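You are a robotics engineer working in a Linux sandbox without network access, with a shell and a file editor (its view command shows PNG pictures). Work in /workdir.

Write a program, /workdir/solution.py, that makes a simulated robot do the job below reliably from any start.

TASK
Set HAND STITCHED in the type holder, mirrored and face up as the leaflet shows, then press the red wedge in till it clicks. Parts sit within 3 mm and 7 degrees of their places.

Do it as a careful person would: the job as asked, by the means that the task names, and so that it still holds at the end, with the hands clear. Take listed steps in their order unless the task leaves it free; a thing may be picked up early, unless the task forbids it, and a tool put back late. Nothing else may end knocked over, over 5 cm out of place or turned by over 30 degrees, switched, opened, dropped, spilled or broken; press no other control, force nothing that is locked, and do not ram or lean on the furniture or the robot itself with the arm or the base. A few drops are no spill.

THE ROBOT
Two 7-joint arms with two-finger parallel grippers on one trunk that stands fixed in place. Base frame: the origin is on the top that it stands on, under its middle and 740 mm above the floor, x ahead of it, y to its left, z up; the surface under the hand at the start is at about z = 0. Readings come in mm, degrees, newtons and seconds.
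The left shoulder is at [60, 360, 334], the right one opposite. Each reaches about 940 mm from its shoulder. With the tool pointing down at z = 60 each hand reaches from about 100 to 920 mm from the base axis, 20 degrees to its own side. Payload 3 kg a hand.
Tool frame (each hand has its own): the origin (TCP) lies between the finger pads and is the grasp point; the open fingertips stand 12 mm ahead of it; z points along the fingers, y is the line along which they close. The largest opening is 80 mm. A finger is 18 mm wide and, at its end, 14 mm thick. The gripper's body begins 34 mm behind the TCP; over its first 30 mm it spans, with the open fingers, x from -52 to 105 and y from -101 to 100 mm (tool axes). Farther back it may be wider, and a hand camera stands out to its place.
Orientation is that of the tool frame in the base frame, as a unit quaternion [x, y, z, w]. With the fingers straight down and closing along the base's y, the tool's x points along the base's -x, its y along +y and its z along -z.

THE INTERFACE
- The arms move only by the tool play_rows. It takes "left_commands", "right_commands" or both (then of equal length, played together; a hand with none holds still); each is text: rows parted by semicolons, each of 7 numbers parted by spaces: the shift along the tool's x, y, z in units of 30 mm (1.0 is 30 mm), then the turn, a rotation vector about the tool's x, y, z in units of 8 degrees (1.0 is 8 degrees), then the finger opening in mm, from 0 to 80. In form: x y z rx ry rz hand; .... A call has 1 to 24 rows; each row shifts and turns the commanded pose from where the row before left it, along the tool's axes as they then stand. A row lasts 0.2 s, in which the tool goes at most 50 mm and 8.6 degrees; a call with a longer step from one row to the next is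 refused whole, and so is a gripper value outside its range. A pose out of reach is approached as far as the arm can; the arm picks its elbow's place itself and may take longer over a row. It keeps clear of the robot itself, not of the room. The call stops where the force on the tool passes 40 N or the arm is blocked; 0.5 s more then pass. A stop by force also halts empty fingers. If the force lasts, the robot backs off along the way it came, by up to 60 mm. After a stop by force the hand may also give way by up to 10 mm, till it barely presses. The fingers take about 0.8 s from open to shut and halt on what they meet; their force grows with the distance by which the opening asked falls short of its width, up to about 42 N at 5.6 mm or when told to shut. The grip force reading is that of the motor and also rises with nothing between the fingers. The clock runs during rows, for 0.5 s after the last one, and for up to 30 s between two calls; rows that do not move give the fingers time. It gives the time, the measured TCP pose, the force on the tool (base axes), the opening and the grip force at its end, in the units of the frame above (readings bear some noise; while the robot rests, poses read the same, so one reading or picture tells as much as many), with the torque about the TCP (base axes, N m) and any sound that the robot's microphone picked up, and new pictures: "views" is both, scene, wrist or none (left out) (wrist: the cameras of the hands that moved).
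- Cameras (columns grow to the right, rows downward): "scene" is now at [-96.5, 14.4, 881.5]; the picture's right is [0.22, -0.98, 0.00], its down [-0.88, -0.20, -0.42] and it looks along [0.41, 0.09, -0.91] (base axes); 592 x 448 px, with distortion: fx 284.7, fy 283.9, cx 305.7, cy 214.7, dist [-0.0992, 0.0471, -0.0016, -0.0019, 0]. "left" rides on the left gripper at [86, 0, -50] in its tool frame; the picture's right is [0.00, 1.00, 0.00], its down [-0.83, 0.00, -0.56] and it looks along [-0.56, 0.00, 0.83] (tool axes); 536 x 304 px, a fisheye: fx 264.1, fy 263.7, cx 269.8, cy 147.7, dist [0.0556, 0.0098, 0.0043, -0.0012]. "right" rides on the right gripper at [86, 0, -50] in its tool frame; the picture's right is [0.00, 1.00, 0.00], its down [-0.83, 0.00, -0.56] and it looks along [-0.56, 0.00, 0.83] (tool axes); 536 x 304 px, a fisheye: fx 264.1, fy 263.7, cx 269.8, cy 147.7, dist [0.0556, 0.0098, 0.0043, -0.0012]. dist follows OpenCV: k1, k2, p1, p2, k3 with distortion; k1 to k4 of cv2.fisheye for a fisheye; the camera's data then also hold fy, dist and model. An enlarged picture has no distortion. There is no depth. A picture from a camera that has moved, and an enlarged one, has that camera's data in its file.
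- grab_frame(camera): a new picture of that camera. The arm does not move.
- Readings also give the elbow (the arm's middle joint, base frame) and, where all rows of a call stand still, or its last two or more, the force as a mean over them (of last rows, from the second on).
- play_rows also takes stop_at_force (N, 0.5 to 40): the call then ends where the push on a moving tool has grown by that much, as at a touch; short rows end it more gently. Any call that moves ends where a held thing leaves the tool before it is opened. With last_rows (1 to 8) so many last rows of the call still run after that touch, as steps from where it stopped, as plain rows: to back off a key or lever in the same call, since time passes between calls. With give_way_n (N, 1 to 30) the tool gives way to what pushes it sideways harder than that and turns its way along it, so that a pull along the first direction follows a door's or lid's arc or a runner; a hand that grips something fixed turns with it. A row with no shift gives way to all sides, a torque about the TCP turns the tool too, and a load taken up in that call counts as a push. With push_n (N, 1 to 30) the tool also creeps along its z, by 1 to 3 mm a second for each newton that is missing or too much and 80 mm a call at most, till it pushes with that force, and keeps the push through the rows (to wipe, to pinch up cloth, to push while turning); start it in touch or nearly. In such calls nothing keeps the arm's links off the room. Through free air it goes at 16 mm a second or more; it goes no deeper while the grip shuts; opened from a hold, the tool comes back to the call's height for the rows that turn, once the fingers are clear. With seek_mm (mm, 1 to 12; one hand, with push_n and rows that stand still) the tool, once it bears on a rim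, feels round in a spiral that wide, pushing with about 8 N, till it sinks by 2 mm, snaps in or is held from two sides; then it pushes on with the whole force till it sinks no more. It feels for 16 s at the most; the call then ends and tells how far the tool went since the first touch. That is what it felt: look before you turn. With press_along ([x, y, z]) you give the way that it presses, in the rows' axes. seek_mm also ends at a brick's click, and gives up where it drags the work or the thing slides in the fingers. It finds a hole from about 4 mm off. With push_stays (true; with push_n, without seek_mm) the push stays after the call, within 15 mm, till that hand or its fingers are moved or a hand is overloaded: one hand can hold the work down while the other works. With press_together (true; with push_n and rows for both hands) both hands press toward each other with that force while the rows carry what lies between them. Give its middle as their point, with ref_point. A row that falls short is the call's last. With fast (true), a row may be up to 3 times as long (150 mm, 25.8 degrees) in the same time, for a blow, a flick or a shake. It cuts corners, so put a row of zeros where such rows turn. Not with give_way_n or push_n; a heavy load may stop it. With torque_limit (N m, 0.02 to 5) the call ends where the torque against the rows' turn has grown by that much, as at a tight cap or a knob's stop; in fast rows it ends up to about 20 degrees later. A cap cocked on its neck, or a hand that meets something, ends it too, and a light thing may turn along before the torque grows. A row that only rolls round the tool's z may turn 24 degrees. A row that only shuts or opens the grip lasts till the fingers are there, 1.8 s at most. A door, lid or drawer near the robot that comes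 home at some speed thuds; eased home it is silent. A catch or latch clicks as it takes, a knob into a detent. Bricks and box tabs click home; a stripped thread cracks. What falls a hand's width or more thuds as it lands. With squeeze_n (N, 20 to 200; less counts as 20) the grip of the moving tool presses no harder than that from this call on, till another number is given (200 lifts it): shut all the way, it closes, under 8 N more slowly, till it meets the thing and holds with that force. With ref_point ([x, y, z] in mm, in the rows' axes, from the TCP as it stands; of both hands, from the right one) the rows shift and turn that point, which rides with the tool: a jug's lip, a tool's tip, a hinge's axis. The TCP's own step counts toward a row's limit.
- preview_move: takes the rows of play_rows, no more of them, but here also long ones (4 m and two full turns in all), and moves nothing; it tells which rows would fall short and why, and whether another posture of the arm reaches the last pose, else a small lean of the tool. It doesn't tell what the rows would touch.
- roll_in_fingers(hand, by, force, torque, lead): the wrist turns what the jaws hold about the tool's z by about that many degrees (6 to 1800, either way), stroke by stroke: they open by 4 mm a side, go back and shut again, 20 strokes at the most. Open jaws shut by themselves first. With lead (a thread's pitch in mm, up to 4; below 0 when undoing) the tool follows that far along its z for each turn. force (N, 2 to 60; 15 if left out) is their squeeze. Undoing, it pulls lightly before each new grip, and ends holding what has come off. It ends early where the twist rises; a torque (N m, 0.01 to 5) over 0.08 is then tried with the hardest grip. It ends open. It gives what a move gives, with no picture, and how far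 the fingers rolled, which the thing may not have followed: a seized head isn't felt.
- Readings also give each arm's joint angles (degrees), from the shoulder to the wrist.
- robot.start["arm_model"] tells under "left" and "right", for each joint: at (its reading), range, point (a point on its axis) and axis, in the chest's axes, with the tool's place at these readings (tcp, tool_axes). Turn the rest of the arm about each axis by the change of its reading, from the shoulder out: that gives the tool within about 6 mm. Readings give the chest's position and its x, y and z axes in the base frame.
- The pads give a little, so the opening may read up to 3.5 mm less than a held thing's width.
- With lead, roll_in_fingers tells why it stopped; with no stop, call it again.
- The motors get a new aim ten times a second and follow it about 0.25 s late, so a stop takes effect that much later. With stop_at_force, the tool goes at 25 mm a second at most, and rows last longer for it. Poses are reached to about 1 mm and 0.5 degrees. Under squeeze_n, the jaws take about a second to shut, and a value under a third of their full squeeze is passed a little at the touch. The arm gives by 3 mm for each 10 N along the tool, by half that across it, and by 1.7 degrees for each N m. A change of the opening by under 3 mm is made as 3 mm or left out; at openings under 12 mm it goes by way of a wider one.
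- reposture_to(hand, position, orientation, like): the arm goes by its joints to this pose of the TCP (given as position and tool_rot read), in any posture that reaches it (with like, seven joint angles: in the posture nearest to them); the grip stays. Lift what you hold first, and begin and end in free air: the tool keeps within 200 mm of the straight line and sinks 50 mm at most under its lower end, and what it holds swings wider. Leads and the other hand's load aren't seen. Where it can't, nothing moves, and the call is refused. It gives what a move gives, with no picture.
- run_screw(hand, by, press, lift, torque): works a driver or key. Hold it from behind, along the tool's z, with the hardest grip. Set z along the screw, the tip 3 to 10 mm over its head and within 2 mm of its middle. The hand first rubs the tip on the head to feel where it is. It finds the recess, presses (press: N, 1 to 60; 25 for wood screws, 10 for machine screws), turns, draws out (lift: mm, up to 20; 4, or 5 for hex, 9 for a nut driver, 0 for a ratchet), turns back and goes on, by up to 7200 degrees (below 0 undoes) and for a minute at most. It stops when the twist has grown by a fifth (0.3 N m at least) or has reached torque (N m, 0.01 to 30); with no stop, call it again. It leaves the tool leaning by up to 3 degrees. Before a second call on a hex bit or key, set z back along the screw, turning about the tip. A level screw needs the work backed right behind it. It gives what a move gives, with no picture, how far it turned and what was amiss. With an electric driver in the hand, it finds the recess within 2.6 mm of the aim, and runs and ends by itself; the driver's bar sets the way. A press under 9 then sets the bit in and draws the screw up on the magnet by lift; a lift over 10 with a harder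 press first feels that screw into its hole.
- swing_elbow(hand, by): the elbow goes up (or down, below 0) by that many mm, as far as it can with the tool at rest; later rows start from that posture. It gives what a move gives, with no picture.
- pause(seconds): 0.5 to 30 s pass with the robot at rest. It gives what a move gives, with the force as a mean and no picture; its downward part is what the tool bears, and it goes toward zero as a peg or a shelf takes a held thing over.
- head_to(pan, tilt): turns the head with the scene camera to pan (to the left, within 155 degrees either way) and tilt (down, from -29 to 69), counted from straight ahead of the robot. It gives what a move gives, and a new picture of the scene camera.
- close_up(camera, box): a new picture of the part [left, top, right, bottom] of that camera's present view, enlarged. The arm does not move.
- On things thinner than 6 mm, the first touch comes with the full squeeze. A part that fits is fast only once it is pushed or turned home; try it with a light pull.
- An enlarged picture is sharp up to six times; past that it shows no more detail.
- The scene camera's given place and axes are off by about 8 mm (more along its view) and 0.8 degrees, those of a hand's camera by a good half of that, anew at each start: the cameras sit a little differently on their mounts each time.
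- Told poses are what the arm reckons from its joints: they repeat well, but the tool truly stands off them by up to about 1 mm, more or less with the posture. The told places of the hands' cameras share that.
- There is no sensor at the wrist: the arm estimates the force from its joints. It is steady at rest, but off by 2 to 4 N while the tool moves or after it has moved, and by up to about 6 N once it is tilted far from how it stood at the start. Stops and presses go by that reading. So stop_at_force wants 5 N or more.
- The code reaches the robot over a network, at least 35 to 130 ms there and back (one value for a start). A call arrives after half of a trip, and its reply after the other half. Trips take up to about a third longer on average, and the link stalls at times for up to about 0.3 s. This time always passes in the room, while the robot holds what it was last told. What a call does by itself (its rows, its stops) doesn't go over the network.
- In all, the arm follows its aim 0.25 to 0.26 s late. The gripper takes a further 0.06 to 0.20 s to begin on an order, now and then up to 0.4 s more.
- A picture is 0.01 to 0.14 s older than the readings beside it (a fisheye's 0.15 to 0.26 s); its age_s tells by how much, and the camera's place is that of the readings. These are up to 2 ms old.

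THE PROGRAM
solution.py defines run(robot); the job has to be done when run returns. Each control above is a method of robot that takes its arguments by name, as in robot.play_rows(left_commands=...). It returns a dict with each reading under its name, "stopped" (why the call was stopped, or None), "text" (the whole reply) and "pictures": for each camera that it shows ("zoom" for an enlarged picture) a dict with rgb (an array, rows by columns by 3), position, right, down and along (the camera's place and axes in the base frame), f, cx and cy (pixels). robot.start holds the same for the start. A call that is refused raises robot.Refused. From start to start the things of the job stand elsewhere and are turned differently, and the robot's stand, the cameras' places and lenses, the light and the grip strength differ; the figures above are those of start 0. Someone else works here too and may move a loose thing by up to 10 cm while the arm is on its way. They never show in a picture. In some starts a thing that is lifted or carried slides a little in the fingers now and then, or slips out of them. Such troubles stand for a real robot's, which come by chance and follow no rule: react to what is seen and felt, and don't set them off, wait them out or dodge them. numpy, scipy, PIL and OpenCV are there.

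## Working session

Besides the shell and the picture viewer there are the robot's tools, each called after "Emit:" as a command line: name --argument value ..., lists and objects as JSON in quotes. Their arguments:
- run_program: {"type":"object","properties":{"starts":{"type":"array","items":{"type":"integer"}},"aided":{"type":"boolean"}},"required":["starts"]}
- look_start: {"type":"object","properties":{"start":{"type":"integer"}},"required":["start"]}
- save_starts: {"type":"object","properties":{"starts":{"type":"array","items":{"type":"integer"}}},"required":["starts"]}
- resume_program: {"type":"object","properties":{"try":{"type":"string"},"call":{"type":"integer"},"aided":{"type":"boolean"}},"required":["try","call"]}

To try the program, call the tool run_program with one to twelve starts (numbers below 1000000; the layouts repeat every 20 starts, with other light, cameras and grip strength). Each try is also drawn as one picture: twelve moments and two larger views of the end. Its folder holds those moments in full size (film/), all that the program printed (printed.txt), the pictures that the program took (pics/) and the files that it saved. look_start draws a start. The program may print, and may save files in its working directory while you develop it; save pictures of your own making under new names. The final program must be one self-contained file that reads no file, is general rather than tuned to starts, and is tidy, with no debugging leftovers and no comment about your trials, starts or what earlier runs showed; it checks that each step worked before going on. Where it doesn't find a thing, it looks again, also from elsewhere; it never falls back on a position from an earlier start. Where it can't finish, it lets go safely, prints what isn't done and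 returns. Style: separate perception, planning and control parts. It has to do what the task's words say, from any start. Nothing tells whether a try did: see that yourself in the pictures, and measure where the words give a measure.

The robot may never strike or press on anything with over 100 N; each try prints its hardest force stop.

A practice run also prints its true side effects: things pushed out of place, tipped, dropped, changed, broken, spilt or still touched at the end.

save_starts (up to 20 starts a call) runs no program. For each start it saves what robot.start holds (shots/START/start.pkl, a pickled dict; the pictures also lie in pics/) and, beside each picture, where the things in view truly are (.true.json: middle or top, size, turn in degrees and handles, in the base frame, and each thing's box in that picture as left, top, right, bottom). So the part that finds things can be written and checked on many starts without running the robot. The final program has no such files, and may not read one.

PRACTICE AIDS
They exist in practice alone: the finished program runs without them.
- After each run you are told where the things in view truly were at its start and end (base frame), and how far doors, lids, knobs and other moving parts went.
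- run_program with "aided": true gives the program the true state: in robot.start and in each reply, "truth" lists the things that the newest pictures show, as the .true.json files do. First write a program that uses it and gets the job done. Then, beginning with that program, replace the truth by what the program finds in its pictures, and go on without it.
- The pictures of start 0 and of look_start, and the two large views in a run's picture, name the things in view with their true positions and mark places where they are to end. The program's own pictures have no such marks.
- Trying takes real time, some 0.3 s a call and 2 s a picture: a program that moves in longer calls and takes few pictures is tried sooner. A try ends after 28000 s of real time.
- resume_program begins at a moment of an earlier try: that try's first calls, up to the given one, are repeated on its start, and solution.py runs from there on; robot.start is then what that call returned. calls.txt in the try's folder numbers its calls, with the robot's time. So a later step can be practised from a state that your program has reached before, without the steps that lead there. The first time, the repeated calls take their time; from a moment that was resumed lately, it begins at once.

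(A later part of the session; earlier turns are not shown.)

View /workdir/v.png

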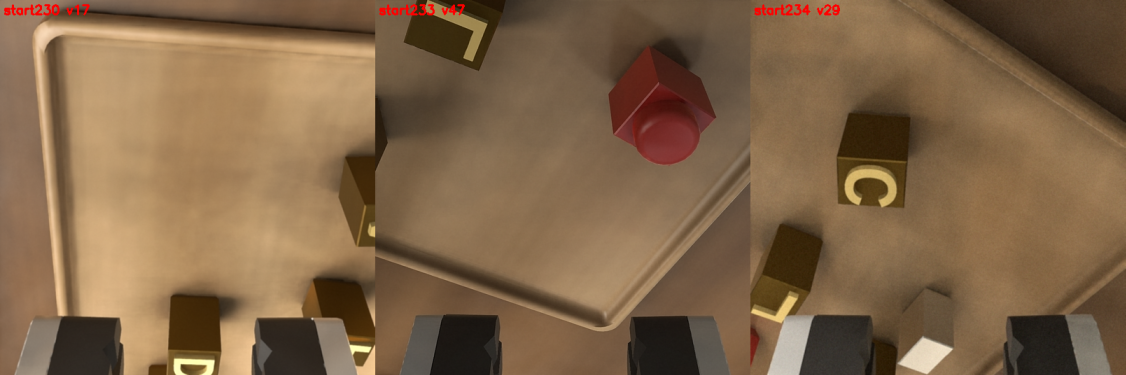

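View /workdir/runs/032_start236/film.png

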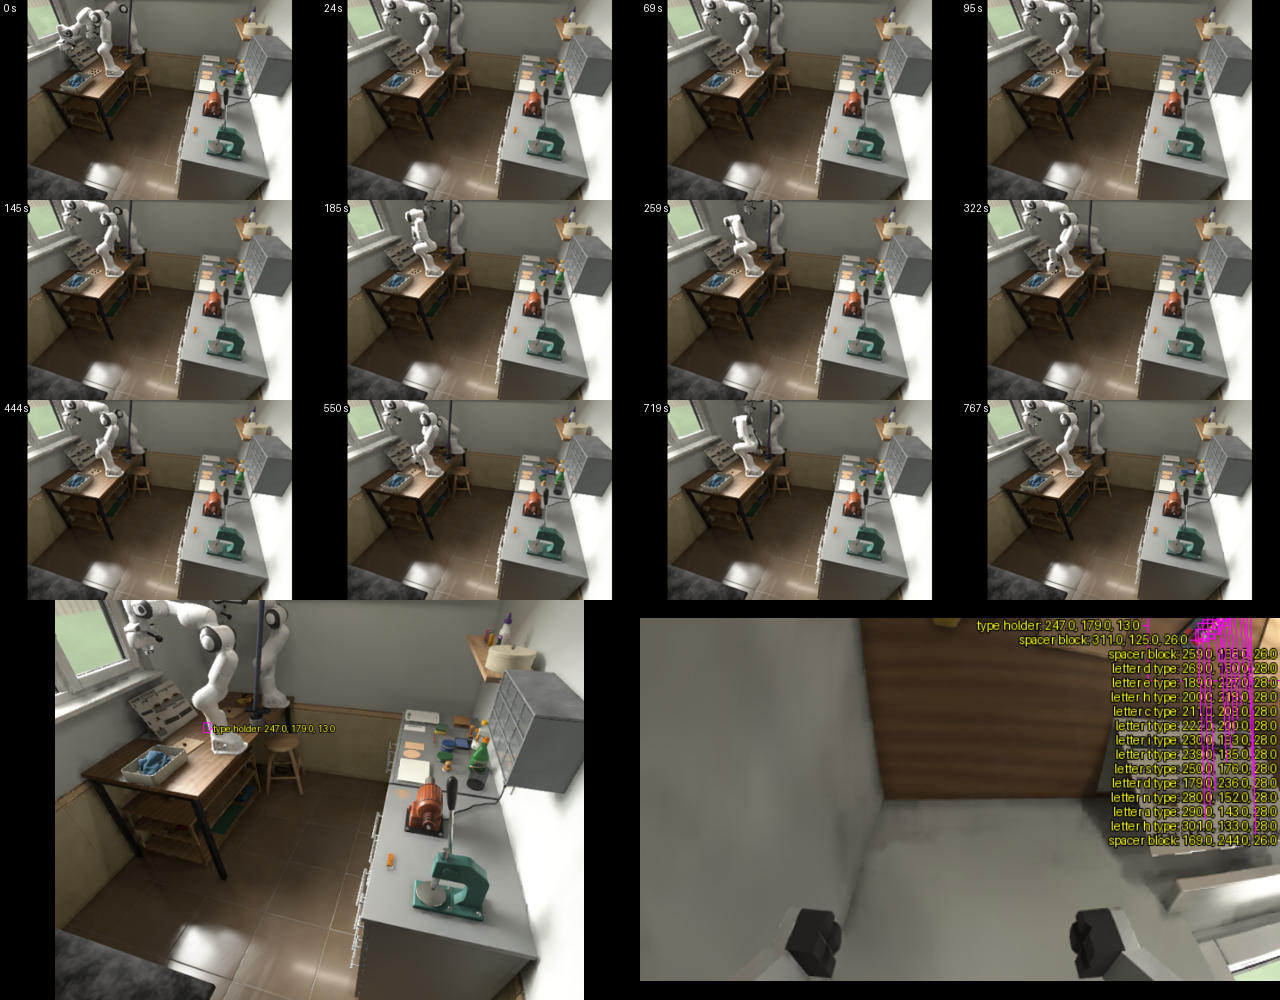

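```bash
cd /workdir && cat src/00_head.py src/20_edges.py src/22_fingers.py src/24_holder.py
```

```text
"""Sets HAND STITCHED in the type holder, mirrored and face up, and locks it with the wedge.

The file has five parts: geometry and object models, perception, planning, control and the job.
Lengths are in mm, angles in degrees and forces in newtons. A pose is a 4 x 4 matrix.
"""
import copy
from collections import Counter
from contextlib import suppress
from dataclasses import dataclass, field, replace
from functools import cached_property, lru_cache
from itertools import product

import cv2
import numpy as np
from scipy import ndimage
from scipy.spatial.transform import Rotation

# ======================================================================================
# Geometry
# ======================================================================================

HANDS = ("left", "right")
UP = np.array([0.0, 0.0, 1.0])


def pose(position=(0, 0, 0), axes=None):
    result = np.eye(4)
    result[:3, 3] = position
    if axes is not None:
        result[:3, :3] = axes
    return result


def shift(x=0.0, y=0.0, z=0.0):
    return pose((x, y, z))


def turn(x=0.0, y=0.0, z=0.0):
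    """The pose that turns by a rotation vector."""
    return pose(axes=Rotation.from_rotvec([x, y, z], degrees=True).as_matrix())


def inverse(frame):
    return pose(-frame[:3, :3].T @ frame[:3, 3], frame[:3, :3].T)


def apply(frame, points):
    return np.asarray(points, float) @ frame[:3, :3].T + frame[:3, 3]


def nudged(frame, step):
    """The frame moved along and about its own axes by six numbers."""
    return frame @ shift(*step[:3]) @ turn(*step[3:])


def difference(first, second):
    """The six numbers that nudge the first frame into the second."""
    between = inverse(first) @ second
    spin = Rotation.from_matrix(between[:3, :3]).as_rotvec(degrees=True)
    return np.concatenate([between[:3, 3], spin])


def at_height(frame, z):
    return shift(z=z - frame[2, 3]) @ frame


def wrap(angle, middle=0.0):
    return (angle - middle + 180.0) % 360.0 - 180.0 + middle


def heading(frame):
    """The turn about the vertical, read from the y axis, which stays level in a leaning tool."""
    return float(np.degrees(np.arctan2(-frame[0, 1], frame[1, 1])))


def upright(tool):
    """The tool at the same place and heading, without its lean."""
    return tool_pose(tool[:3, 3], heading(tool))


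def tool_pose(position, yaw, lean=0.0):
    """A tool that points down; a positive lean lifts the camera's side and steepens its view."""
    return shift(*position) @ turn(z=yaw) @ turn(y=180.0 + lean)


def grid(*axes):
    return np.stack(np.meshgrid(*axes, indexing="ij"), -1).astype(float)


def best_scored(options):
    """Of pairs of a score and a thing, the thing with the highest score; None if there are none."""
    return max(options, key=lambda option: option[0], default=(0, None))[1]


def unit(vectors):
    return vectors / np.maximum(np.linalg.norm(vectors, axis=-1, keepdims=True), 1e-9)


# ======================================================================================
# Perception: fitting the edges of a model to a picture
# ======================================================================================


def hidden(eye, points, boxes):
    """Which points lie behind one of the boxes, each given as (pose, low corner, high corner)."""
    result = np.zeros(np.shape(points)[:-1], bool)
    for frame, low, high in boxes:
        into = inverse(frame)
        origin = apply(into, eye)
        rays = apply(into, points) - origin + 1e-9
        near, far = (np.asarray(low) - origin) / rays, (np.asarray(high) - origin) / rays
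        enter, leave = np.minimum(near, far).max(-1), np.maximum(near, far).min(-1)
        result |= (enter < leave) & (enter < 0.995) & (leave > 0)
    return result


def finger_boxes(tool, opening, margin=0.0):
    """The two fingers, each as its pad's end and its wider root."""
    boxes, inner = [], opening / 2
    for side in (tool, tool @ turn(z=180)):
        boxes.append((side, (-9 - margin, inner - margin, -9 - margin), (9 + margin, inner + 14 + margin, 12 + margin)))
        boxes.append((side, (-11 - margin, inner + 5, -20), (11 + margin, inner + 23 + margin, -7)))
        boxes.append((side, (-11 - margin, inner + 5, -40), (11 + margin, inner + 28 + margin, -20)))
    return boxes


def in_sight(view, points, boxes=()):
    own = [*finger_boxes(view.tool, view.opening, 0.8), (view.tool, (-40, -110, -100), (24, 110, -30))]
    return view.shows(points) & ~hidden(view.camera[:3, 3], points, [*own, *boxes])


def sample(image, pixels):
    flat = np.asarray(pixels, np.float32).reshape(len(pixels), -1, 2)
    values = cv2.remap(image, flat[..., 0], flat[..., 1], cv2.INTER_LINEAR, borderMode=cv2.BORDER_REPLICATE)
    return values.reshape(*np.shape(pixels)[:-1], *image.shape[2:])


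def doubled(tangents):
    """Directions in a picture as doubled angles, which do not tell forward from backward."""
    across, down = unit(tangents).T
    return np.stack([across**2 - down**2, 2 * across * down], 1)


def edge_support(view, points, directions, offsets, blur):
    """How much picture edge lies under the model's edges, for each offset of the whole model."""
    wanted = doubled(view.project(points + 0.1 * directions) - view.project(points))
    grain = cv2.GaussianBlur(view.grain, (0, 0), blur * view.scale(points.mean(0)))
    return (sample(grain, view.project(points + offsets[:, None])) * wanted).sum((1, 2))


def nearest_edges(view, points, directions, reach):
    """Searches across each projected model edge, within reach (mm), for an edge in the picture.

    Returns the places found, the normals, the pixels per mm, and weights from 0 (no edge) to 1.
    """
    pixels = view.project(points)
    tangents = unit(view.project(points + 0.1 * directions) - pixels)
    normals = tangents[:, ::-1] * [1, -1]
    scale = view.scale(points)
    span = max(2.5, reach * np.median(scale))
    steps = np.arange(-np.ceil(span) - 2, np.ceil(span) + 2.1, 0.5)
    grid = (pixels[:, None, None] + steps[:, None, None] * normals[:, None, None]
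            + np.linspace(-2.5, 2.5, 5)[:, None] * tangents[:, None, None])
    profiles = sample(view.tones, grid).mean(2)
    slopes = np.linalg.norm(ndimage.gaussian_filter1d(profiles, 1.6, axis=1, order=1, mode="nearest"), axis=2) * 2
    is_peak = (slopes >= np.roll(slopes, 1, 1)) & (slopes > np.roll(slopes, -1, 1)) & (np.abs(steps) <= span)
    merit = is_peak * np.sqrt(slopes) * np.exp(-(steps / span) ** 2)
    best, index = np.clip(merit.argmax(1), 1, len(steps) - 2), np.arange(len(points))
    before, peak, after = (slopes[index, best + offset] for offset in (-1, 0, 1))
    offsets = steps[best] + 0.25 * (before - after) / np.minimum(before - 2 * peak + after, -1e-9)
    weights = (merit.max(1) > 0) * np.clip(peak / 0.012 - 0.4, 0, 1)
    return pixels + np.where(weights > 0, offsets, 0)[:, None] * normals, normals, scale, weights


def fit_edges(sightings, arrange, spread, reaches):
    """Finds the numbers that bring model edges onto picture edges.

    sightings: (view, model points, model directions) each. arrange(numbers) gives the model's pose
    and the camera's pose for each. spread: how far each number is expected to lie from zero.
    Returns the numbers and, for each sighting, how well each of its points is matched (0 to 1).
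    """
    numbers = np.zeros(len(spread))
    for reach in reaches:
        found = []
        for (view, points, directions), (model, camera) in zip(sightings, arrange(numbers)):
            seen = view.camera @ inverse(camera) @ model
            found.append(nearest_edges(view, apply(seen, points), directions @ seen[:3, :3].T, reach))

        def misses(values):
            return [((view.project(apply(model, points), camera) - pixels) * normals).sum(1)
                    for (view, points, _), (model, camera), (pixels, normals, _, _)
                    in zip(sightings, arrange(values), found)]

        scale, weights = (np.concatenate([part[item] for part in found]) for item in (2, 3))
        tolerance = np.maximum(0.6, 0.3 * reach * scale)
        for _ in range(3):
            miss = np.concatenate(misses(numbers))
            slope = np.array([(np.concatenate(misses(numbers + step)) - miss) / 1e-3
                              for step in 1e-3 * np.eye(len(numbers))]).T
            trust = weights / (tolerance**2 + miss**2)
            normal = slope.T @ (slope * trust[:, None]) + np.diag(1.0 / np.square(spread))
            numbers = numbers - np.linalg.solve(normal, slope.T @ (trust * miss) + numbers / np.square(spread))
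    return numbers, [weights * np.exp(-(miss / np.maximum(1.2, 0.3 * scale)) ** 2)
                     for miss, (_, _, scale, weights) in zip(misses(numbers), found)]


# Edges of a finger in the tool's frame, with y counted from the pad's face.
FINGER_EDGES = np.array([
    [[7.44, 9.45, 9.60], [7.63, 9.33, -4.83]], [[8.15, 8.81, -4.60], [8.00, -0.54, -4.42]],
    [[8.87, 7.96, -4.66], [-8.80, 7.98, -4.64]], [[7.02, 12.02, 11.53], [5.73, 1.05, 12.31]],
    [[7.38, 14.33, 9.10], [7.51, 14.33, -4.85]], [[7.60, 15.70, -4.70], [8.42, 19.85, -12.20]],
    [[-10.46, 8.20, -4.90], [-10.76, 10.38, -8.71]], [[-9.05, -0.56, -4.57], [-9.28, 5.99, -4.63]],
])
FINGER_BOXES = ([85, 184, 205, 304], [335, 184, 455, 304])


def fit_mount(views):
    """Where the camera truly sits on the hand, from a close-up of each open finger; failing that, its nominal place."""
    outward = FINGER_EDGES + [0.0, 40.0, 0.0]
    models = [along_segments(outward * [1, side, 1], 1.2, 0.8) for side in (-1, 1)]
    offsets = grid(np.arange(-13.5, 14, 1.5), np.arange(-13.5, 14, 1.5), np.arange(-28, 29, 2.0)).reshape(-1, 3)
    offsets = offsets @ CAMERA_AXES.T
    views = [view.placed(np.eye(4), NOMINAL_MOUNT) for view in views]
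    support = sum(edge_support(view, *model, -offsets, 0.6) for view, model in zip(views, models))
    rough = shift(*offsets[support.argmax()]) @ NOMINAL_MOUNT
    sightings = []
    for view, (points, directions) in zip(views, models):
        view = view.placed(np.eye(4), rough)
        shown = view.shows(points)
        sightings.append((view, points[shown], directions[shown]))
    step, matches = fit_edges(sightings, lambda step: [(np.eye(4), nudged(rough, step))] * 2,
                              (5, 5, 5, 0.4, 0.4, 0.4), (1.5, 1.0, 0.5, 0.4))
    return nudged(rough, step) if min(match.sum() for match in matches) > 25 else NOMINAL_MOUNT


# ======================================================================================
# Perception: the table, the trays and the holder
# ======================================================================================

CELL = 3.0
TABLE = grid(np.arange(90.0, 661.0, CELL), np.arange(-560.0, 701.0, CELL), [0.0])[:, :, 0]


def table_hues(views, level):
    """The hues over the table in each view, counted from the view's median; nan where hidden."""
    points, layers = TABLE + UP * level, []
    for view in views:
        hues, shown = sample(view.hues, view.project(points)), in_sight(view, points)
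        layers.append(np.where(shown[..., None], hues - np.median(hues[shown], axis=0), np.nan))
    return np.array(layers)


def blend(layers, unseen):
    counts = np.isfinite(layers).sum(0)
    return np.where(counts > 0, np.nansum(layers, 0) / np.maximum(counts, 1), unseen).astype(np.float32)


def mean_over(values, mask):
    return cv2.filter2D(values, -1, np.float32(mask / mask.sum()), borderType=cv2.BORDER_REPLICATE)


def contrast(values, inside, outside):
    return mean_over(values, inside) - mean_over(values, outside)


def turned_cells(yaw, reach=156.0):
    steps = np.arange(-reach, reach + 1.0, CELL)
    return np.moveaxis(apply(turn(z=-yaw), grid(steps, steps, [0.0])[:, :, 0]), -1, 0)[:2]


def spot_trays(views):
    """The poses of up to two trays: wooden squares that are paler than the table, and sharply outlined."""
    hues = table_hues(views, TRAY_RIM)
    wooden = np.clip((0.32 - (hues[..., 1] - hues[..., 0])) / 0.12, 0, 1)
    pale = blend(np.clip(0.3 * hues[..., 2] - hues[..., 0], -0.2, 0.3) * wooden - 0.06 * (1 - wooden), 0.0)
    dx, dy = np.gradient(hues[..., 2], axis=(1, 2))
    grain = blend(np.stack([dx**2 - dy**2, 2 * dx * dy], -1) / (dx**2 + dy**2 + 0.06**2)[..., None], 0.0)
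    yaws, scores = np.arange(0, 90, 2.5), []
    for yaw in yaws:
        (x, y), across, sides = turned_cells(yaw), np.float32(grain @ turn(z=2 * yaw)[:2, 0]), []
        for out, along, edges in ((x, y, across), (-x, y, across), (y, x, -across), (-y, x, -across)):
            band = (np.abs(along) < TRAY_HALF - 5) & (np.abs(out - TRAY_HALF) < 14)
            sharp = mean_over(edges, band & (np.abs(out - TRAY_HALF) < 4.5))
            sides.append(contrast(pale, band & (out < TRAY_HALF), band & (out > TRAY_HALF)) + 0.3 * sharp)
        scores.append(np.min(sides, 0) + np.mean(sides, 0))
    scores, trays = np.array(scores), []
    while len(trays) < 2 and scores.max() > 0.36:
        yaw, *cell = np.unravel_index(scores.argmax(), scores.shape)
        trays.append(shift(*TABLE[tuple(cell)]) @ turn(z=yaws[yaw]))
        scores[:, np.linalg.norm(TABLE - trays[-1][:3, 3], axis=2) < 1.9 * TRAY_HALF] = 0
    return trays


def spot_holder(views):
    """The rough pose of the holder: a blue-grey bar with wood on all sides and a red mark, or None."""
    hues = table_hues(views, PLATE[2])
    blue = blend(np.clip((hues[..., 1] - hues[..., 0]) / 0.5 - 0.4, 0, 1), 0.3)
    best, holder = 0.35, None
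    for yaw in range(0, 180, 3):
        x, y = np.abs(turned_cells(yaw))
        plate = (x < PLATE[0]) & (y < PLATE[1])
        score = contrast(blue, plate & ((y > 12) | (x > 110)), (x < PLATE[0] + 24) & (y < PLATE[1] + 24) & ~plate)
        if score.max() > best:
            best, holder = score.max(), shift(*TABLE.reshape(-1, 3)[score.argmax()]) @ turn(z=yaw)
    if holder is None:
        return None
    redness = mark_redness(views, holder)
    return None if abs(redness) < 0.15 else holder @ turn(z=180 * (redness < 0))


def spot_leaflet(views):
    """The pose of the leaflet's foot: a long, pale edge with wood before it and beside it."""
    hues = table_hues(views, 0.0)
    pale = blend(np.clip(hues[..., 1] - hues[..., 0], 0.0, 0.6) + 0.5 * np.clip(hues[..., 2], -0.5, 0.5), 0.15)
    options = []
    for yaw in np.arange(-20.0, 21.0, 2.0):
        x, y = turned_cells(yaw, LEAFLET_HALF + 42.0)
        sheet, foot, before = np.abs(y) < LEAFLET_HALF, np.abs(x - 6) < 6, np.abs(x + 6) < 6
        ends = foot & (np.abs(np.abs(y) - LEAFLET_HALF) < 24)
        score = 0.7 * contrast(pale, foot & sheet, before & sheet) + 0.3 * contrast(pale, ends & sheet, ends & ~sheet)
        score[TABLE[..., 0] < 450.0] = 0.0
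        options.append((score.max(), shift(*TABLE.reshape(-1, 3)[score.argmax()]) @ turn(z=yaw)))
    return best_scored(options)


def within(frame, points, half_x, half_y):
    local = np.abs(apply(inverse(frame), points))
    return (local[..., 0] < half_x) & (local[..., 1] < half_y)


def clutter_heights(views, holder, trays):
    """A guess at the height of whatever else covers the table, cell by cell.

    Besides the leaflet there are yellow things, which are limp and low, and pale baskets of cloth.
    """
    work = within(holder, TABLE, PLATE[0] + 12, PLATE[1] + 12)
    for tray in trays:
        work |= within(tray, TABLE, TRAY_HALF + 6, TRAY_HALF + 6)

    def patches(strength):
        mask = (blend(np.clip(strength, 0, 1), 0.0) > 0.85) & ~work
        mask = cv2.morphologyEx(mask.astype(np.uint8), cv2.MORPH_CLOSE, np.ones((3, 3)))
        labels, count = ndimage.label(cv2.morphologyEx(mask, cv2.MORPH_OPEN, np.ones((9, 9))))
        return [labels == label for label in range(1, count + 1) if np.sum(labels == label) > 200]

    low, high = table_hues(views, 0.0), table_hues(views, BASKET_RIM)
    layers = [np.zeros(work.shape), *(50.0 * patch for patch in patches(low[..., 1] / -0.25))]
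    for patch in patches((high[..., 1] - high[..., 0]) / 0.25 * (TABLE[..., 0] < 440.0)):
        if np.median(TABLE[patch][:, 0]) < 400.0:
            inward = CELL * ndimage.distance_transform_edt(patch)
            layers.append(patch * (BASKET_RIM + np.clip(0.5 * inward - 15.0, 0.0, 35.0)))
    behind, aside, _ = np.moveaxis(apply(inverse(spot_leaflet(views)), TABLE), -1, 0)
    layers.append(np.clip(LEAFLET_SLOPE * behind, 0.0, LEAFLET_TOP) * (np.abs(aside) < LEAFLET_HALF + 5.0))
    return np.max(layers, axis=0).astype(np.float32)


def holder_edges(eye):
    """Points and directions on the holder's edges that show from the eye, in the holder's frame."""
    plate, outside, inside = (rectangle(*size) for size in (PLATE, RIM_OUTSIDE, RIM_INSIDE))
    segments = [*loop(plate), *loop(outside), *loop(inside), *loop(apply(MARK, rectangle(8.0, 5.0, 16.4)))]
    segments += [*loop(plate * [1, 1, 0])]
    parts = [along_segments([ends], 4.0 if np.ptp(np.array(ends)[:, 0]) > 30 else 1.5, 1.0) for ends in segments]
    points, directions = (np.vstack(part) for part in zip(*parts))
    solids = [(np.eye(4), (-x + 0.1, -y + 0.1, 0.1), (x - 0.1, y - 0.1, z - 0.1)) for x, y, z in (PLATE, RIM_OUTSIDE)]
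    shown = ~hidden(eye, points, solids)
    return points[shown], directions[shown]


def fit_holder(views, guess, search, boxes=()):
    """The holder's pose near a guess, from its edges, and the share of them that was found."""
    models = []
    for view in views:
        points, directions = holder_edges(apply(inverse(guess), view.camera[:3, 3]))
        shown = in_sight(view, apply(guess, points), boxes)
        if shown.sum() > 20:
            models.append((view, points[shown], directions[shown]))
    if not models:
        return guess, 0.0
    middle = shift(np.vstack([points for _, points, _ in models])[:, 0].mean())
    ends_seen = sum(np.sum(np.abs(directions[:, 1]) > 0.9) for _, _, directions in models) > 25
    steps = np.arange(-search, search + 0.1, 1.0)
    offsets = grid(steps if ends_seen else [0.0], steps, [0.0]).reshape(-1, 3) @ guess[:3, :3].T
    best = (-np.inf, guess)
    for yaw in np.arange(-0.4 * search, 0.41 * search, 0.6):
        frame = guess @ middle @ turn(z=yaw) @ inverse(middle)
        support = sum(edge_support(view, apply(frame, points), directions @ frame[:3, :3].T, offsets, 0.5)
                      for view, points, directions in models)
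        best = max(best, (support.max(), shift(*offsets[support.argmax()]) @ frame), key=lambda pair: pair[0])

    def moved(step):
        return best[1] @ shift(step[0], step[1]) @ turn(z=step[2])

    step, matches = fit_edges(models, lambda step: [(moved(step), view.camera) for view, _, _ in models],
                              (3.0 if ends_seen else 0.01, 3.0, 1.0), (1.5, 1.0, 0.8))
    return moved(step), float(np.concatenate(matches).mean())


def mark_redness(views, holder):
    """How much redder the mark's place is than the like place at the other end."""
    patch = apply(MARK, grid(np.arange(-6, 7, 2), np.arange(-4, 2, 1.5), [16.4]).reshape(-1, 3))
    ends = np.array([apply(holder, patch), apply(holder @ turn(z=180), patch)])
    red = []
    for view in views:
        red.append(np.where(in_sight(view, ends), sample(view.hues, view.project(ends))[..., 0], np.nan))
    red = np.moveaxis(red, 1, 0).reshape(2, -1)
    levels = [np.nanpercentile(end, 75) if np.isfinite(end).any() else 0.2 for end in red]
    return levels[0] - levels[1]
```

```bash
cd /workdir && cat src/40_arm.py src/45_planner.py
```

```text
class ArmModel:
    """Forward and inverse kinematics of one arm, for many poses at a time."""

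    REST = np.array([0.0, 15.0, 0.0, 110.0, 0.0, 60.0, -45.0])
    STIFFNESS = np.array([0.1, 0.3, 1.5, 0.3, 0.6, 0.3, 0.1]) / 90.0**2
    ELBOW_LIMITS = (-450.0, -402.0)  # the least y of the upper arm's end and of the elbow joint
    SEEDS = ((0, 20, 0, 120, 0), (-50, -20, 70, 160, 50), (50, -20, -70, 160, -50))

    def __init__(self, start, hand):
        model = start["arm_model"][hand]
        chest = pose(start["chest position"], np.array(start["chest axes"]).T)
        self.at = np.array(model["at"])
        self.limits = np.array(model["range"])
        self.limits[2] = -95.0, 95.0  # with the upper arm twisted farther, the arm gets tangled
        self.points = apply(chest, model["point"])
        self.axes = unit(np.array(model["axis"]) @ chest[:3, :3].T)
        tool_axes = Rotation.from_matrix(np.array(model["tool_axes"]).T).as_matrix()
        self.tool = chest @ pose(model["tcp"], tool_axes)
        self.shoulder = self.points[0]
        self.sense = np.sign(self.axes[0, 2])

    def forward(self, joints):
        """The tool poses, and each joint's point and axis."""
        frames = np.tile(np.eye(4), (len(joints), 1, 1))
        points, axes = [], []
        for point, axis, angles in zip(self.points, self.axes, (joints - self.at).T):
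            points.append(frames[:, :3, :3] @ point + frames[:, :3, 3])
            axes.append(frames[:, :3, :3] @ axis)
            link = np.tile(np.eye(4), (len(joints), 1, 1))
            link[:, :3, :3] = Rotation.from_rotvec(np.outer(angles, axis), degrees=True).as_matrix()
            link[:, :3, 3] = point - link[:, :3, :3] @ point
            frames = frames @ link
        return frames @ self.tool, np.stack(points, 1), np.stack(axes, 1)

    def strain(self, joints):
        """How awkward each posture is, and the gradient of that."""
        low = 6.0 * np.exp((self.limits[:, 0] - joints) / 7.0)
        high = 6.0 * np.exp((joints - self.limits[:, 1]) / 7.0)
        stretch = np.zeros_like(joints)
        stretch[:, 3] = np.exp((42.0 - joints[:, 3]) / 7.0)
        bend = joints - self.REST
        value = (low + high + stretch + self.STIFFNESS * bend**2).sum(1)
        return value, (high - low - stretch) / 7.0 + 2.0 * self.STIFFNESS * bend

    def refine(self, joints, targets, rounds=45):
        for index in range(rounds):
            tools, points, axes = self.forward(joints)
            spin = Rotation.from_matrix(targets[:, :3, :3] @ tools[:, :3, :3].transpose(0, 2, 1))
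            error = np.hstack([(targets - tools)[:, :3, 3] / 300.0, spin.as_rotvec()])
            swing = np.cross(axes, tools[:, None, :3, 3] - points) / 300.0
            jacobian = np.concatenate([swing, axes], 2).transpose(0, 2, 1)
            gram = jacobian @ jacobian.transpose(0, 2, 1) + 1e-3 * np.eye(6)
            ease = -np.clip(2.5 * self.strain(joints)[1], -0.1, 0.1) * (index < rounds - 10)
            rest = error - (jacobian @ ease[..., None])[..., 0]
            step = ease + (jacobian.transpose(0, 2, 1) @ np.linalg.solve(gram, rest[..., None]))[..., 0]
            step /= np.maximum(1.0, np.abs(step).max(1, keepdims=True) / 0.3)
            joints = np.clip(joints + np.degrees(step), *self.limits.T)
        return joints, np.linalg.norm(error, axis=1) < 0.004

    def bearing(self, tool):
        x, y = tool[:2, 3] - self.shoulder[:2]
        return np.degrees(np.arctan2(y, x))

    def roll(self, tool):
        """About where the last joint stands in that pose, counted from the middle of its range."""
        return wrap(self.sense * (self.bearing(tool) - heading(tool)) - self.limits[6].mean())

    def solve(self, targets):
        """The easiest posture for each pose and its strain, which is infinite out of reach."""
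        bearings, rolls = np.array([(self.bearing(target), self.roll(target)) for target in targets]).T
        seeds = []
        for seed in self.SEEDS:
            joints = np.tile([*seed, 40.0, self.limits[6].mean()], (len(targets), 1))
            joints[:, 0] += self.sense * bearings
            joints[:, 6] += rolls
            seeds.append(joints)
        joints, reached = self.refine(np.vstack(seeds), np.tile(targets, (len(seeds), 1, 1)))
        strain = self.strain(joints)[0] + np.exp(-self.elbow_room(joints) / 6.0)
        strain = np.where(reached, strain, np.inf).reshape(len(seeds), -1)
        best, index = strain.argmin(0), np.arange(len(targets))
        wound_up = np.clip((np.abs(rolls) - 155.0) / 4.0, 0.0, 3.0)
        return joints.reshape(len(seeds), -1, 7)[best, index], strain[best, index] + wound_up

    def elbow_room(self, joints):
        """How much farther the elbow may go toward the wall on the robot's right."""
        return (self.forward(joints)[1][:, 2:4, 1] - self.ELBOW_LIMITS).min(1)

    def aloft(self, tool, height):
        """The tool raised to at least that height, and so far from the shoulder that the elbow stays ahead."""
        away = tool[:2, 3] - self.shoulder[:2]
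        return shift(*unit(away) * max(0.0, 380.0 - np.linalg.norm(away))) @ at_height(tool, max(tool[2, 3], height))

    def lowest_joint(self, joints):
        """How high the lowest of the elbow and wrist joints is."""
        return self.forward(np.atleast_2d(joints))[1][:, 2:6, 2].min(1)

    def sweep(self, here, wrist, path, step, swing=8.0):
        """Poses in steps from here through the path; the tool yaws the way that the wrist's last joint allows."""
        poses, roll = [], wrap(self.roll(here), wrist - self.limits[6].mean())
        for goal in path:
            swept, yaw = self.bearing(goal) - self.bearing(here), wrap(heading(goal) - heading(here))
            if abs(yaw) + abs(swept) > 20.0:
                yaw = wrap(yaw, swept + self.sense * roll)
            roll += self.sense * (swept - yaw)
            tilt = difference(turn(z=yaw) @ here, goal)[3:]
            travel = goal[:3, 3] - here[:3, 3]
            count = int(np.ceil(max(np.linalg.norm(travel) / step, np.linalg.norm([yaw, *tilt]) / swing) - 1e-6))
            for part in np.arange(1, count + 1) / max(count, 1):
                turned = turn(z=yaw * part) @ here @ turn(*tilt * part)
                poses.append(pose(here[:3, 3] + travel * part, turned[:3, :3]))
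            here = goal
        return poses


# ======================================================================================
# Planning: views, grips and routes
# ======================================================================================

GRIP_HEIGHT = 23.0  # of the TCP over the foot of a standing piece, which keeps the fingers over the rim
FINGERTIP = 12.0  # how far ahead of the TCP the fingers end
PAD_DEPTH = 7.0  # how far ahead of the TCP the pads hold it
FINGER_ROOM = 9.0  # the fingers open by this much more than a piece's width
HOVER = 48.0  # the height over a grip from which the hand looks at it
LEANS = (-35.0, 50.0)  # how far the hand can lean with its fingers at the table
TUMBLES = ((45.0, LEANS[0]), (-30.0, LEANS[1]))  # the leans at which a piece is taken up and put down


def looking_at(point, yaw, lean, distance):
    """The tool pose whose camera has that point in its middle."""
    tool = tool_pose((0, 0, 0), yaw, lean)
    return shift(*(point - apply(tool @ NOMINAL_MOUNT, [0, 0, distance]))) @ tool


def wariness(failed, tool):
    """The further cost of a tool pose that is like one at which something went wrong."""
    if np.linalg.norm((failed - tool)[:2, 3]) > 45.0:
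        return 0.0
    angle = np.linalg.norm(difference(failed, tool)[3:])
    return 2.0 * np.exp(-(angle / 4.0) ** 2) + np.exp(-(angle / 25.0) ** 2)


def width_in(held):
    return float(np.ptp(held.corners[:, 1]))


def in_fingers(tool, piece):
    """The piece in the tool's frame, once the pads have squared and centred it."""
    held = piece.seen_from(tool)
    axis = held.pose[:3, np.abs(held.pose[1, :3]).argmax()]
    spin = Rotation.align_vectors([[0.0, np.sign(axis[1]), 0.0]], [axis])[0].as_matrix()
    pads = shift(z=PAD_DEPTH)
    held = held.carried_by(pads @ pose(axes=spin) @ inverse(pads))
    return held.moved(shift(y=-held.place[1]))


def opening_for(tool, piece):
    return round(width_in(in_fingers(tool, piece)) + FINGER_ROOM)


def release_pose(held, goal):
    """The tool pose that brings a held piece to its goal, or just over it if the fingers reach lower."""
    tool = goal.pose @ inverse(held.pose)
    fingers = apply(tool, hand_points(round(width_in(held) + FINGER_ROOM)))[:, 2].min()
    return shift(z=max(0.0, goal.foot + 1.6 - fingers)) @ tool


def pitch_of(piece):
    """By how much a piece is turned about y from resting flat."""
    x, _, z = piece.pose[:3, np.abs(piece.pose[2, :3]).argmax()]
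    return float(np.degrees(np.arctan(x / z)))


def closings(piece):
    """The tool's yaws and rolls at which the fingers close square on two faces of a piece."""
    axes = np.vstack([piece.pose[:3, :3].T, -piece.pose[:3, :3].T])
    return [np.degrees([np.arctan2(-x, y), -np.arcsin(z)]) for x, y, z in axes if abs(z) < 0.75]


def level_yaws(piece):
    """The tool's four yaws at which the fingers close square on a resting piece."""
    axis = piece.pose[:3, np.abs(piece.pose[2, :3]).argmin()]
    return np.degrees(np.arctan2(axis[1], axis[0])) + np.arange(0.0, 360.0, 90.0)


@dataclass
class Carry:
    """One piece taken up at one tool pose and put down at another; sets: into the line."""

    cost: float
    hand: str
    piece: Piece
    pick: np.ndarray
    put: np.ndarray
    sets: bool = False

    @property
    def outcome(self):
        return in_fingers(self.pick, self.piece).carried_by(self.put)


def cost_of(carry):
    return carry.cost


class Planner:
    """Chooses hands and poses. A cost under about 1 is easy; an infinite one is impossible."""

    def __init__(self, arms):
        self.arms = arms
        self.bench = None
        self.failures = []  # (hand, tool pose) at which something went wrong
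        self.setbacks = 0  # since the last progress; the more there are, the more the choices vary
        self.dice = np.random.default_rng(0)

    def terrain(self, without=None):
        return Terrain(self.bench, [arm.shoulder for arm in self.arms.values()], without)

    def costs(self, hand, tools, opening, terrain):
        """The cost of each pose: the arm's strain and how near the hand comes to other things."""
        near, wide, rough, roomy = terrain.clearances(tools, hand_points(opening))
        tight = (wide < 1.5) + np.clip((8.0 - roomy) / 4.0, 0.0, 3.0) + np.clip(-rough / 3.0, 0.0, 3.0)
        costs = np.where((near > 1.0) & (rough > -8.0), tight, np.inf)
        free = np.flatnonzero(np.isfinite(costs))
        if len(free):
            joints, strain = self.arms[hand].solve([tools[index] for index in free])
            costs[free] += strain + np.exp((150.0 - self.arms[hand].lowest_joint(joints)) / 15.0)
        for failed in (tool for name, tool in self.failures if name == hand):
            costs[free] += [wariness(failed, tools[index]) for index in free]
        variation = self.dice.uniform(0.0, 0.4 * max(self.setbacks - 1, 0), len(costs))
        return np.where(costs < 8.0, costs + variation, np.inf)

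    def best_of(self, tools, extra, opening, busy):
        """The hand and the pose among these that cost least, or None."""
        terrain, options = self.terrain(), []
        for hand in HANDS:
            costs = self.costs(hand, tools, opening, terrain) + extra
            options.append((costs.min() + 0.4 * (hand != busy), hand, tools[costs.argmin()]))
        cost, hand, tool = min(options, key=lambda option: option[0])
        return (hand, tool) if np.isfinite(cost) else None

    def view(self, point, distance, busy, leans, tried):
        """The hand and the tool pose for a look at a point, from another side than the yaws tried; or None."""
        angles = list(product(range(0, 360, 15), leans))
        tools = [looking_at(point, yaw, lean, distance) for yaw, lean in angles]
        extra = [0.02 * (leans[0] - lean) + sum(max(0.0, 5.0 - abs(wrap(yaw - other)) / 16) for other in tried)
                 for yaw, lean in angles]
        return self.best_of(tools, extra, 80, busy)

    def press(self, busy):
        """The hand and the tool pose at which shut fingers are just over the wedge's knob, or None."""
        wedge = self.bench.row[-1]
        point = (*wedge.place[:2], wedge.corners[:, 2].max() + FINGERTIP + 3.0)
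        return self.best_of([tool_pose(point, yaw) for yaw in level_yaws(wedge)], 0.0, 0, busy)

    def settings(self, piece):
        """The ways to carry a standing piece straight into its place in the line.

        The fingers are wider than the piece, so they take it off its middle, clear of its neighbour.
        """
        goal = line_piece(self.bench.count).carried_by(self.bench.holder)
        point = (9.7 - piece.shape.half[0], 0.0, GRIP_HEIGHT - piece.shape.half[2])
        grips = [tool_pose(point, yaw) for yaw in (0.0, 180.0)]
        pairs = [(twin @ grip, goal.pose @ grip) for twin in piece.twins() for grip in grips]
        opening, terrain = round(piece.shape.size[1] + FINGER_ROOM), self.terrain(piece)
        options = []
        for hand in HANDS:
            picks = self.costs(hand, [pick for pick, _ in pairs], opening, terrain)
            puts = self.costs(hand, [shift(5.0 * goal.pose[0, 0], 5.0 * goal.pose[1, 0], 1.0) @ put
                                     for _, put in pairs], opening, terrain)
            options += [Carry(cost, hand, piece, *pair, True) for cost, pair in zip(picks + puts, pairs)]
        return options

    def free_spots(self, piece, terrain):
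        """Points with room round them, as near to the piece as that allows, and a cost for each."""
        spots = grid(np.arange(230.0, 421.0, 20.0), np.arange(-300.0, 401.0, 20.0), [0.0]).reshape(-1, 3)
        cells = tuple(terrain.cells(spots))
        spots[:, 2] = terrain.near[cells]
        taken = (terrain.near > TRAY_FLOOR) | (terrain.roomy > 0)
        room = cv2.distanceTransform(np.uint8(~taken), cv2.DIST_L2, 5)[cells]
        costs = np.clip(1 - room / 60.0, 0, 1) + np.linalg.norm(spots - piece.place, axis=1) / 600
        costs[room <= 25.0] = np.inf
        chosen = []
        while len(chosen) < 12 and np.isfinite(costs.min()):
            chosen.append((costs.min(), spots[costs.argmin()]))
            costs[np.linalg.norm(spots - chosen[-1][1], axis=1) < 35.0] = np.inf
        return chosen

    def puts(self, hand, held, yaw, lean, spots, terrain):
        """Costs and tool poses for putting a held piece down flat on one of the spots, at about that lean."""
        lean = np.clip(lean - pitch_of(held.carried_by(tool_pose((0, 0, 0), 0.0, lean))), *LEANS)
        tools, extra = [], []
        for swing in range(-180, 180, 30):
            there = held.carried_by(tool_pose((0, 0, 0), yaw + swing, lean))
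            tool = release_pose(held, there)
            tools += [shift(*spot - [*there.place[:2], there.foot]) @ tool for _, spot in spots]
            extra += [cost + abs(swing) / 900.0 + tool[2, 3] / 2 for cost, _ in spots]
        costs = self.costs(hand, tools, round(width_in(held) + FINGER_ROOM), terrain) + extra if spots else []
        return [(cost, tool) for cost, tool in zip(costs, tools) if np.isfinite(cost)]

    def unloading(self, hand, tool, held):
        """The best tool pose for putting down a piece that is already in the hand, or None."""
        terrain, lean = self.terrain(), np.degrees(np.arcsin(tool[2, 0]))
        puts = self.puts(hand, held, heading(tool), lean, self.free_spots(held.carried_by(tool), terrain), terrain)
        return best_scored((-cost, put) for cost, put in puts)

    def put_downs(self, piece, grips):
        """The ways to take a piece up and put it down elsewhere; a grip is (cost, tool pose, later lean)."""
        terrain, options = self.terrain(piece), []
        spots = self.free_spots(piece, terrain)
        for hand in HANDS:
            usable = []
            for opening in {opening_for(pick, piece) for _, pick, _ in grips}:
                alike = [grip for grip in grips if opening_for(grip[1], piece) == opening]
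                costs = self.costs(hand, [pick for _, pick, _ in alike], opening, terrain)
                usable += [(cost + grip[0], *grip[1:]) for cost, grip in zip(costs, alike) if np.isfinite(cost)]
            for cost, pick, lean in sorted(usable, key=lambda grip: grip[0])[:2]:
                puts = self.puts(hand, in_fingers(pick, piece), heading(pick), lean, spots, terrain)
                options += [Carry(cost + more, hand, piece, pick, put) for more, put in puts]
        return options

    def tumbles(self, piece):
        """The ways to turn a piece by about a right angle, toward standing, between two leans of the hand."""
        grips, top = [], piece.corners[:, 2].max()
        for yaw in level_yaws(piece):
            ahead = turn(z=yaw)[:3, 0]
            for lean, later in TUMBLES:
                down = -np.sign(lean) * ahead
                if down @ piece.pose[:3, 2] < -0.5 or piece.pose[2, 2] < -0.5:
                    end = ((piece.corners - piece.place) @ down).max()
                    point = piece.place + down * (end - min(22.0, 2 * end + 6.0))
                    grips.append((0.0, tool_pose((*point[:2], max(piece.foot + 17.5, top - 2.0)), yaw, lean), later))
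        return self.put_downs(piece, grips)

    def transfers(self, piece):
        """The ways to move a piece to a free spot; in a tight spot the hand is tilted, or takes it higher up."""
        top, terrain, grips = piece.corners[:, 2].max(), self.terrain(piece), []
        pads = (*piece.place[:2], piece.foot + np.clip(top - piece.foot - PAD_DEPTH, 7.5, 15.0))
        for yaw, square in closings(piece):
            tilts = [tilt for tilt in product((0, 25), range(-30, 31, 6), (0, -5, 5)) if abs(tilt[1] - square) < 22.0]
            tools = [tool_pose(pads, yaw, lean) @ turn(x=roll) @ shift(aside, 0, -PAD_DEPTH)
                     for lean, roll, aside in tilts]
            opening = opening_for(tool_pose(pads, yaw) @ turn(x=square), piece)
            rises = np.maximum(1.1 - terrain.clearances(tools, hand_points(opening))[0], 0.0) if tools else []
            for tool, rise, (lean, roll, aside) in zip(tools, rises, tilts):
                if pads[2] + rise < top + 1.5:
                    on_face = abs(piece.pose[:3, 2] @ tool[:3, 1])
                    cost = lean / 40 + ((roll - square) / 15) ** 2 + abs(aside) / 10 + rise / 4 + on_face
                    grips.append((cost, shift(z=rise) @ tool, lean))
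        return self.put_downs(piece, grips)

    def advances(self, piece):
        options = self.settings(piece) if piece.upright else self.tumbles(piece) if piece.flat else []
        return sorted((carry for carry in options if np.isfinite(carry.cost)), key=cost_of)

    def detour(self, piece):
        """The best transfer after which the piece can be advanced, or None."""
        options = []
        for carry in sorted(self.transfers(piece), key=cost_of)[:40:4]:
            if len(options) < 3:
                before = piece.pose
                piece.pose = carry.outcome.pose
                options += [replace(carry, cost=carry.cost + then.cost + 1.0) for then in self.advances(piece)[:1]]
                piece.pose = before
        return min(options, key=cost_of, default=None)

    def ways(self, pieces):
        options = [carry for piece in pieces for carry in self.advances(piece)[:4]]
        if min(map(cost_of, options), default=np.inf) > 3.0:
            options += filter(None, map(self.detour, pieces))
        return options

    def clearings(self, pieces):
        """The ways to move a neighbour off that hinders one of the pieces. Spare types are left alone."""
        options, loose = [], self.bench.loose
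        for other in loose:
            near = [piece for piece in pieces if 0 < np.linalg.norm(piece.place - other.place) < 60.0]
            move = near and other.kind in LINE and min(self.transfers(other), key=cost_of, default=None)
            if move:
                self.bench.loose = [piece for piece in loose if piece is not other]
                options += [replace(move, cost=move.cost + then.cost + 1.0) for then in self.ways(near)]
                self.bench.loose = loose
        return options

    def next_carry(self, busy):
        """The best step toward setting the next piece of the line, or None. What fell on the holder goes first."""
        strays = [piece for piece in self.bench.loose if within(self.bench.holder, piece.place, *PLATE[:2])]
        options = [carry for piece in strays for carry in self.transfers(piece)]
        if not options:
            pieces = self.bench.candidates(LINE[self.bench.count])
            options = self.ways(pieces)
            if min(map(cost_of, options), default=np.inf) > 6.0:
                options += self.clearings(pieces)
        return min(options, key=lambda carry: carry.cost + 0.3 * (carry.hand != busy), default=None)

    def routes(self, hand, start, wrist, goal, opening, held=None):
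        """The paths that lead to the goal over everything, lowest first; failing any, the least cramped one."""
        terrain, points = self.terrain(), hand_points(opening)
        if held:
            points = np.vstack([points, apply(held.pose, box_surface(*held.box[1:], 4.0))])
        margins = np.minimum(terrain.clearances([start, goal], points).min(1), (0.0, 6.0, 10.0, 10.0))
        alike = np.linalg.norm(difference(start, goal)[3:]) < 40.0
        options = []
        for height in (0.0, 90.0, 120.0, 160.0, 220.0, 300.0):
            first, last = (at_height(end, max(end[2, 3], height)) for end in (start, goal))
            ways = [[] if alike else [upright(first), upright(last)]]
            for side in (0.5, 0.2, 0.8):
                y, z = (first + side * (last - first))[1:3, 3]
                near, far = (pose((320.0, y, z), end[:3, :3]) for end in (start, goal))
                ways.append([near, upright(near), upright(far), far])
            for way in ways:
                path = [first, *way, last, goal]
                poses = self.arms[hand].sweep(start, wrist, path, 15.0) + [goal]
                lack = (margins - terrain.clearances(poses, points).min(1)).max()
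                options.append((lack, height, path))
                if lack < 0.5:
                    yield path
        if all(lack >= 0.5 for lack, _, _ in options):
            yield best_scored((-lack - height / 100.0, path) for lack, height, path in options)
```

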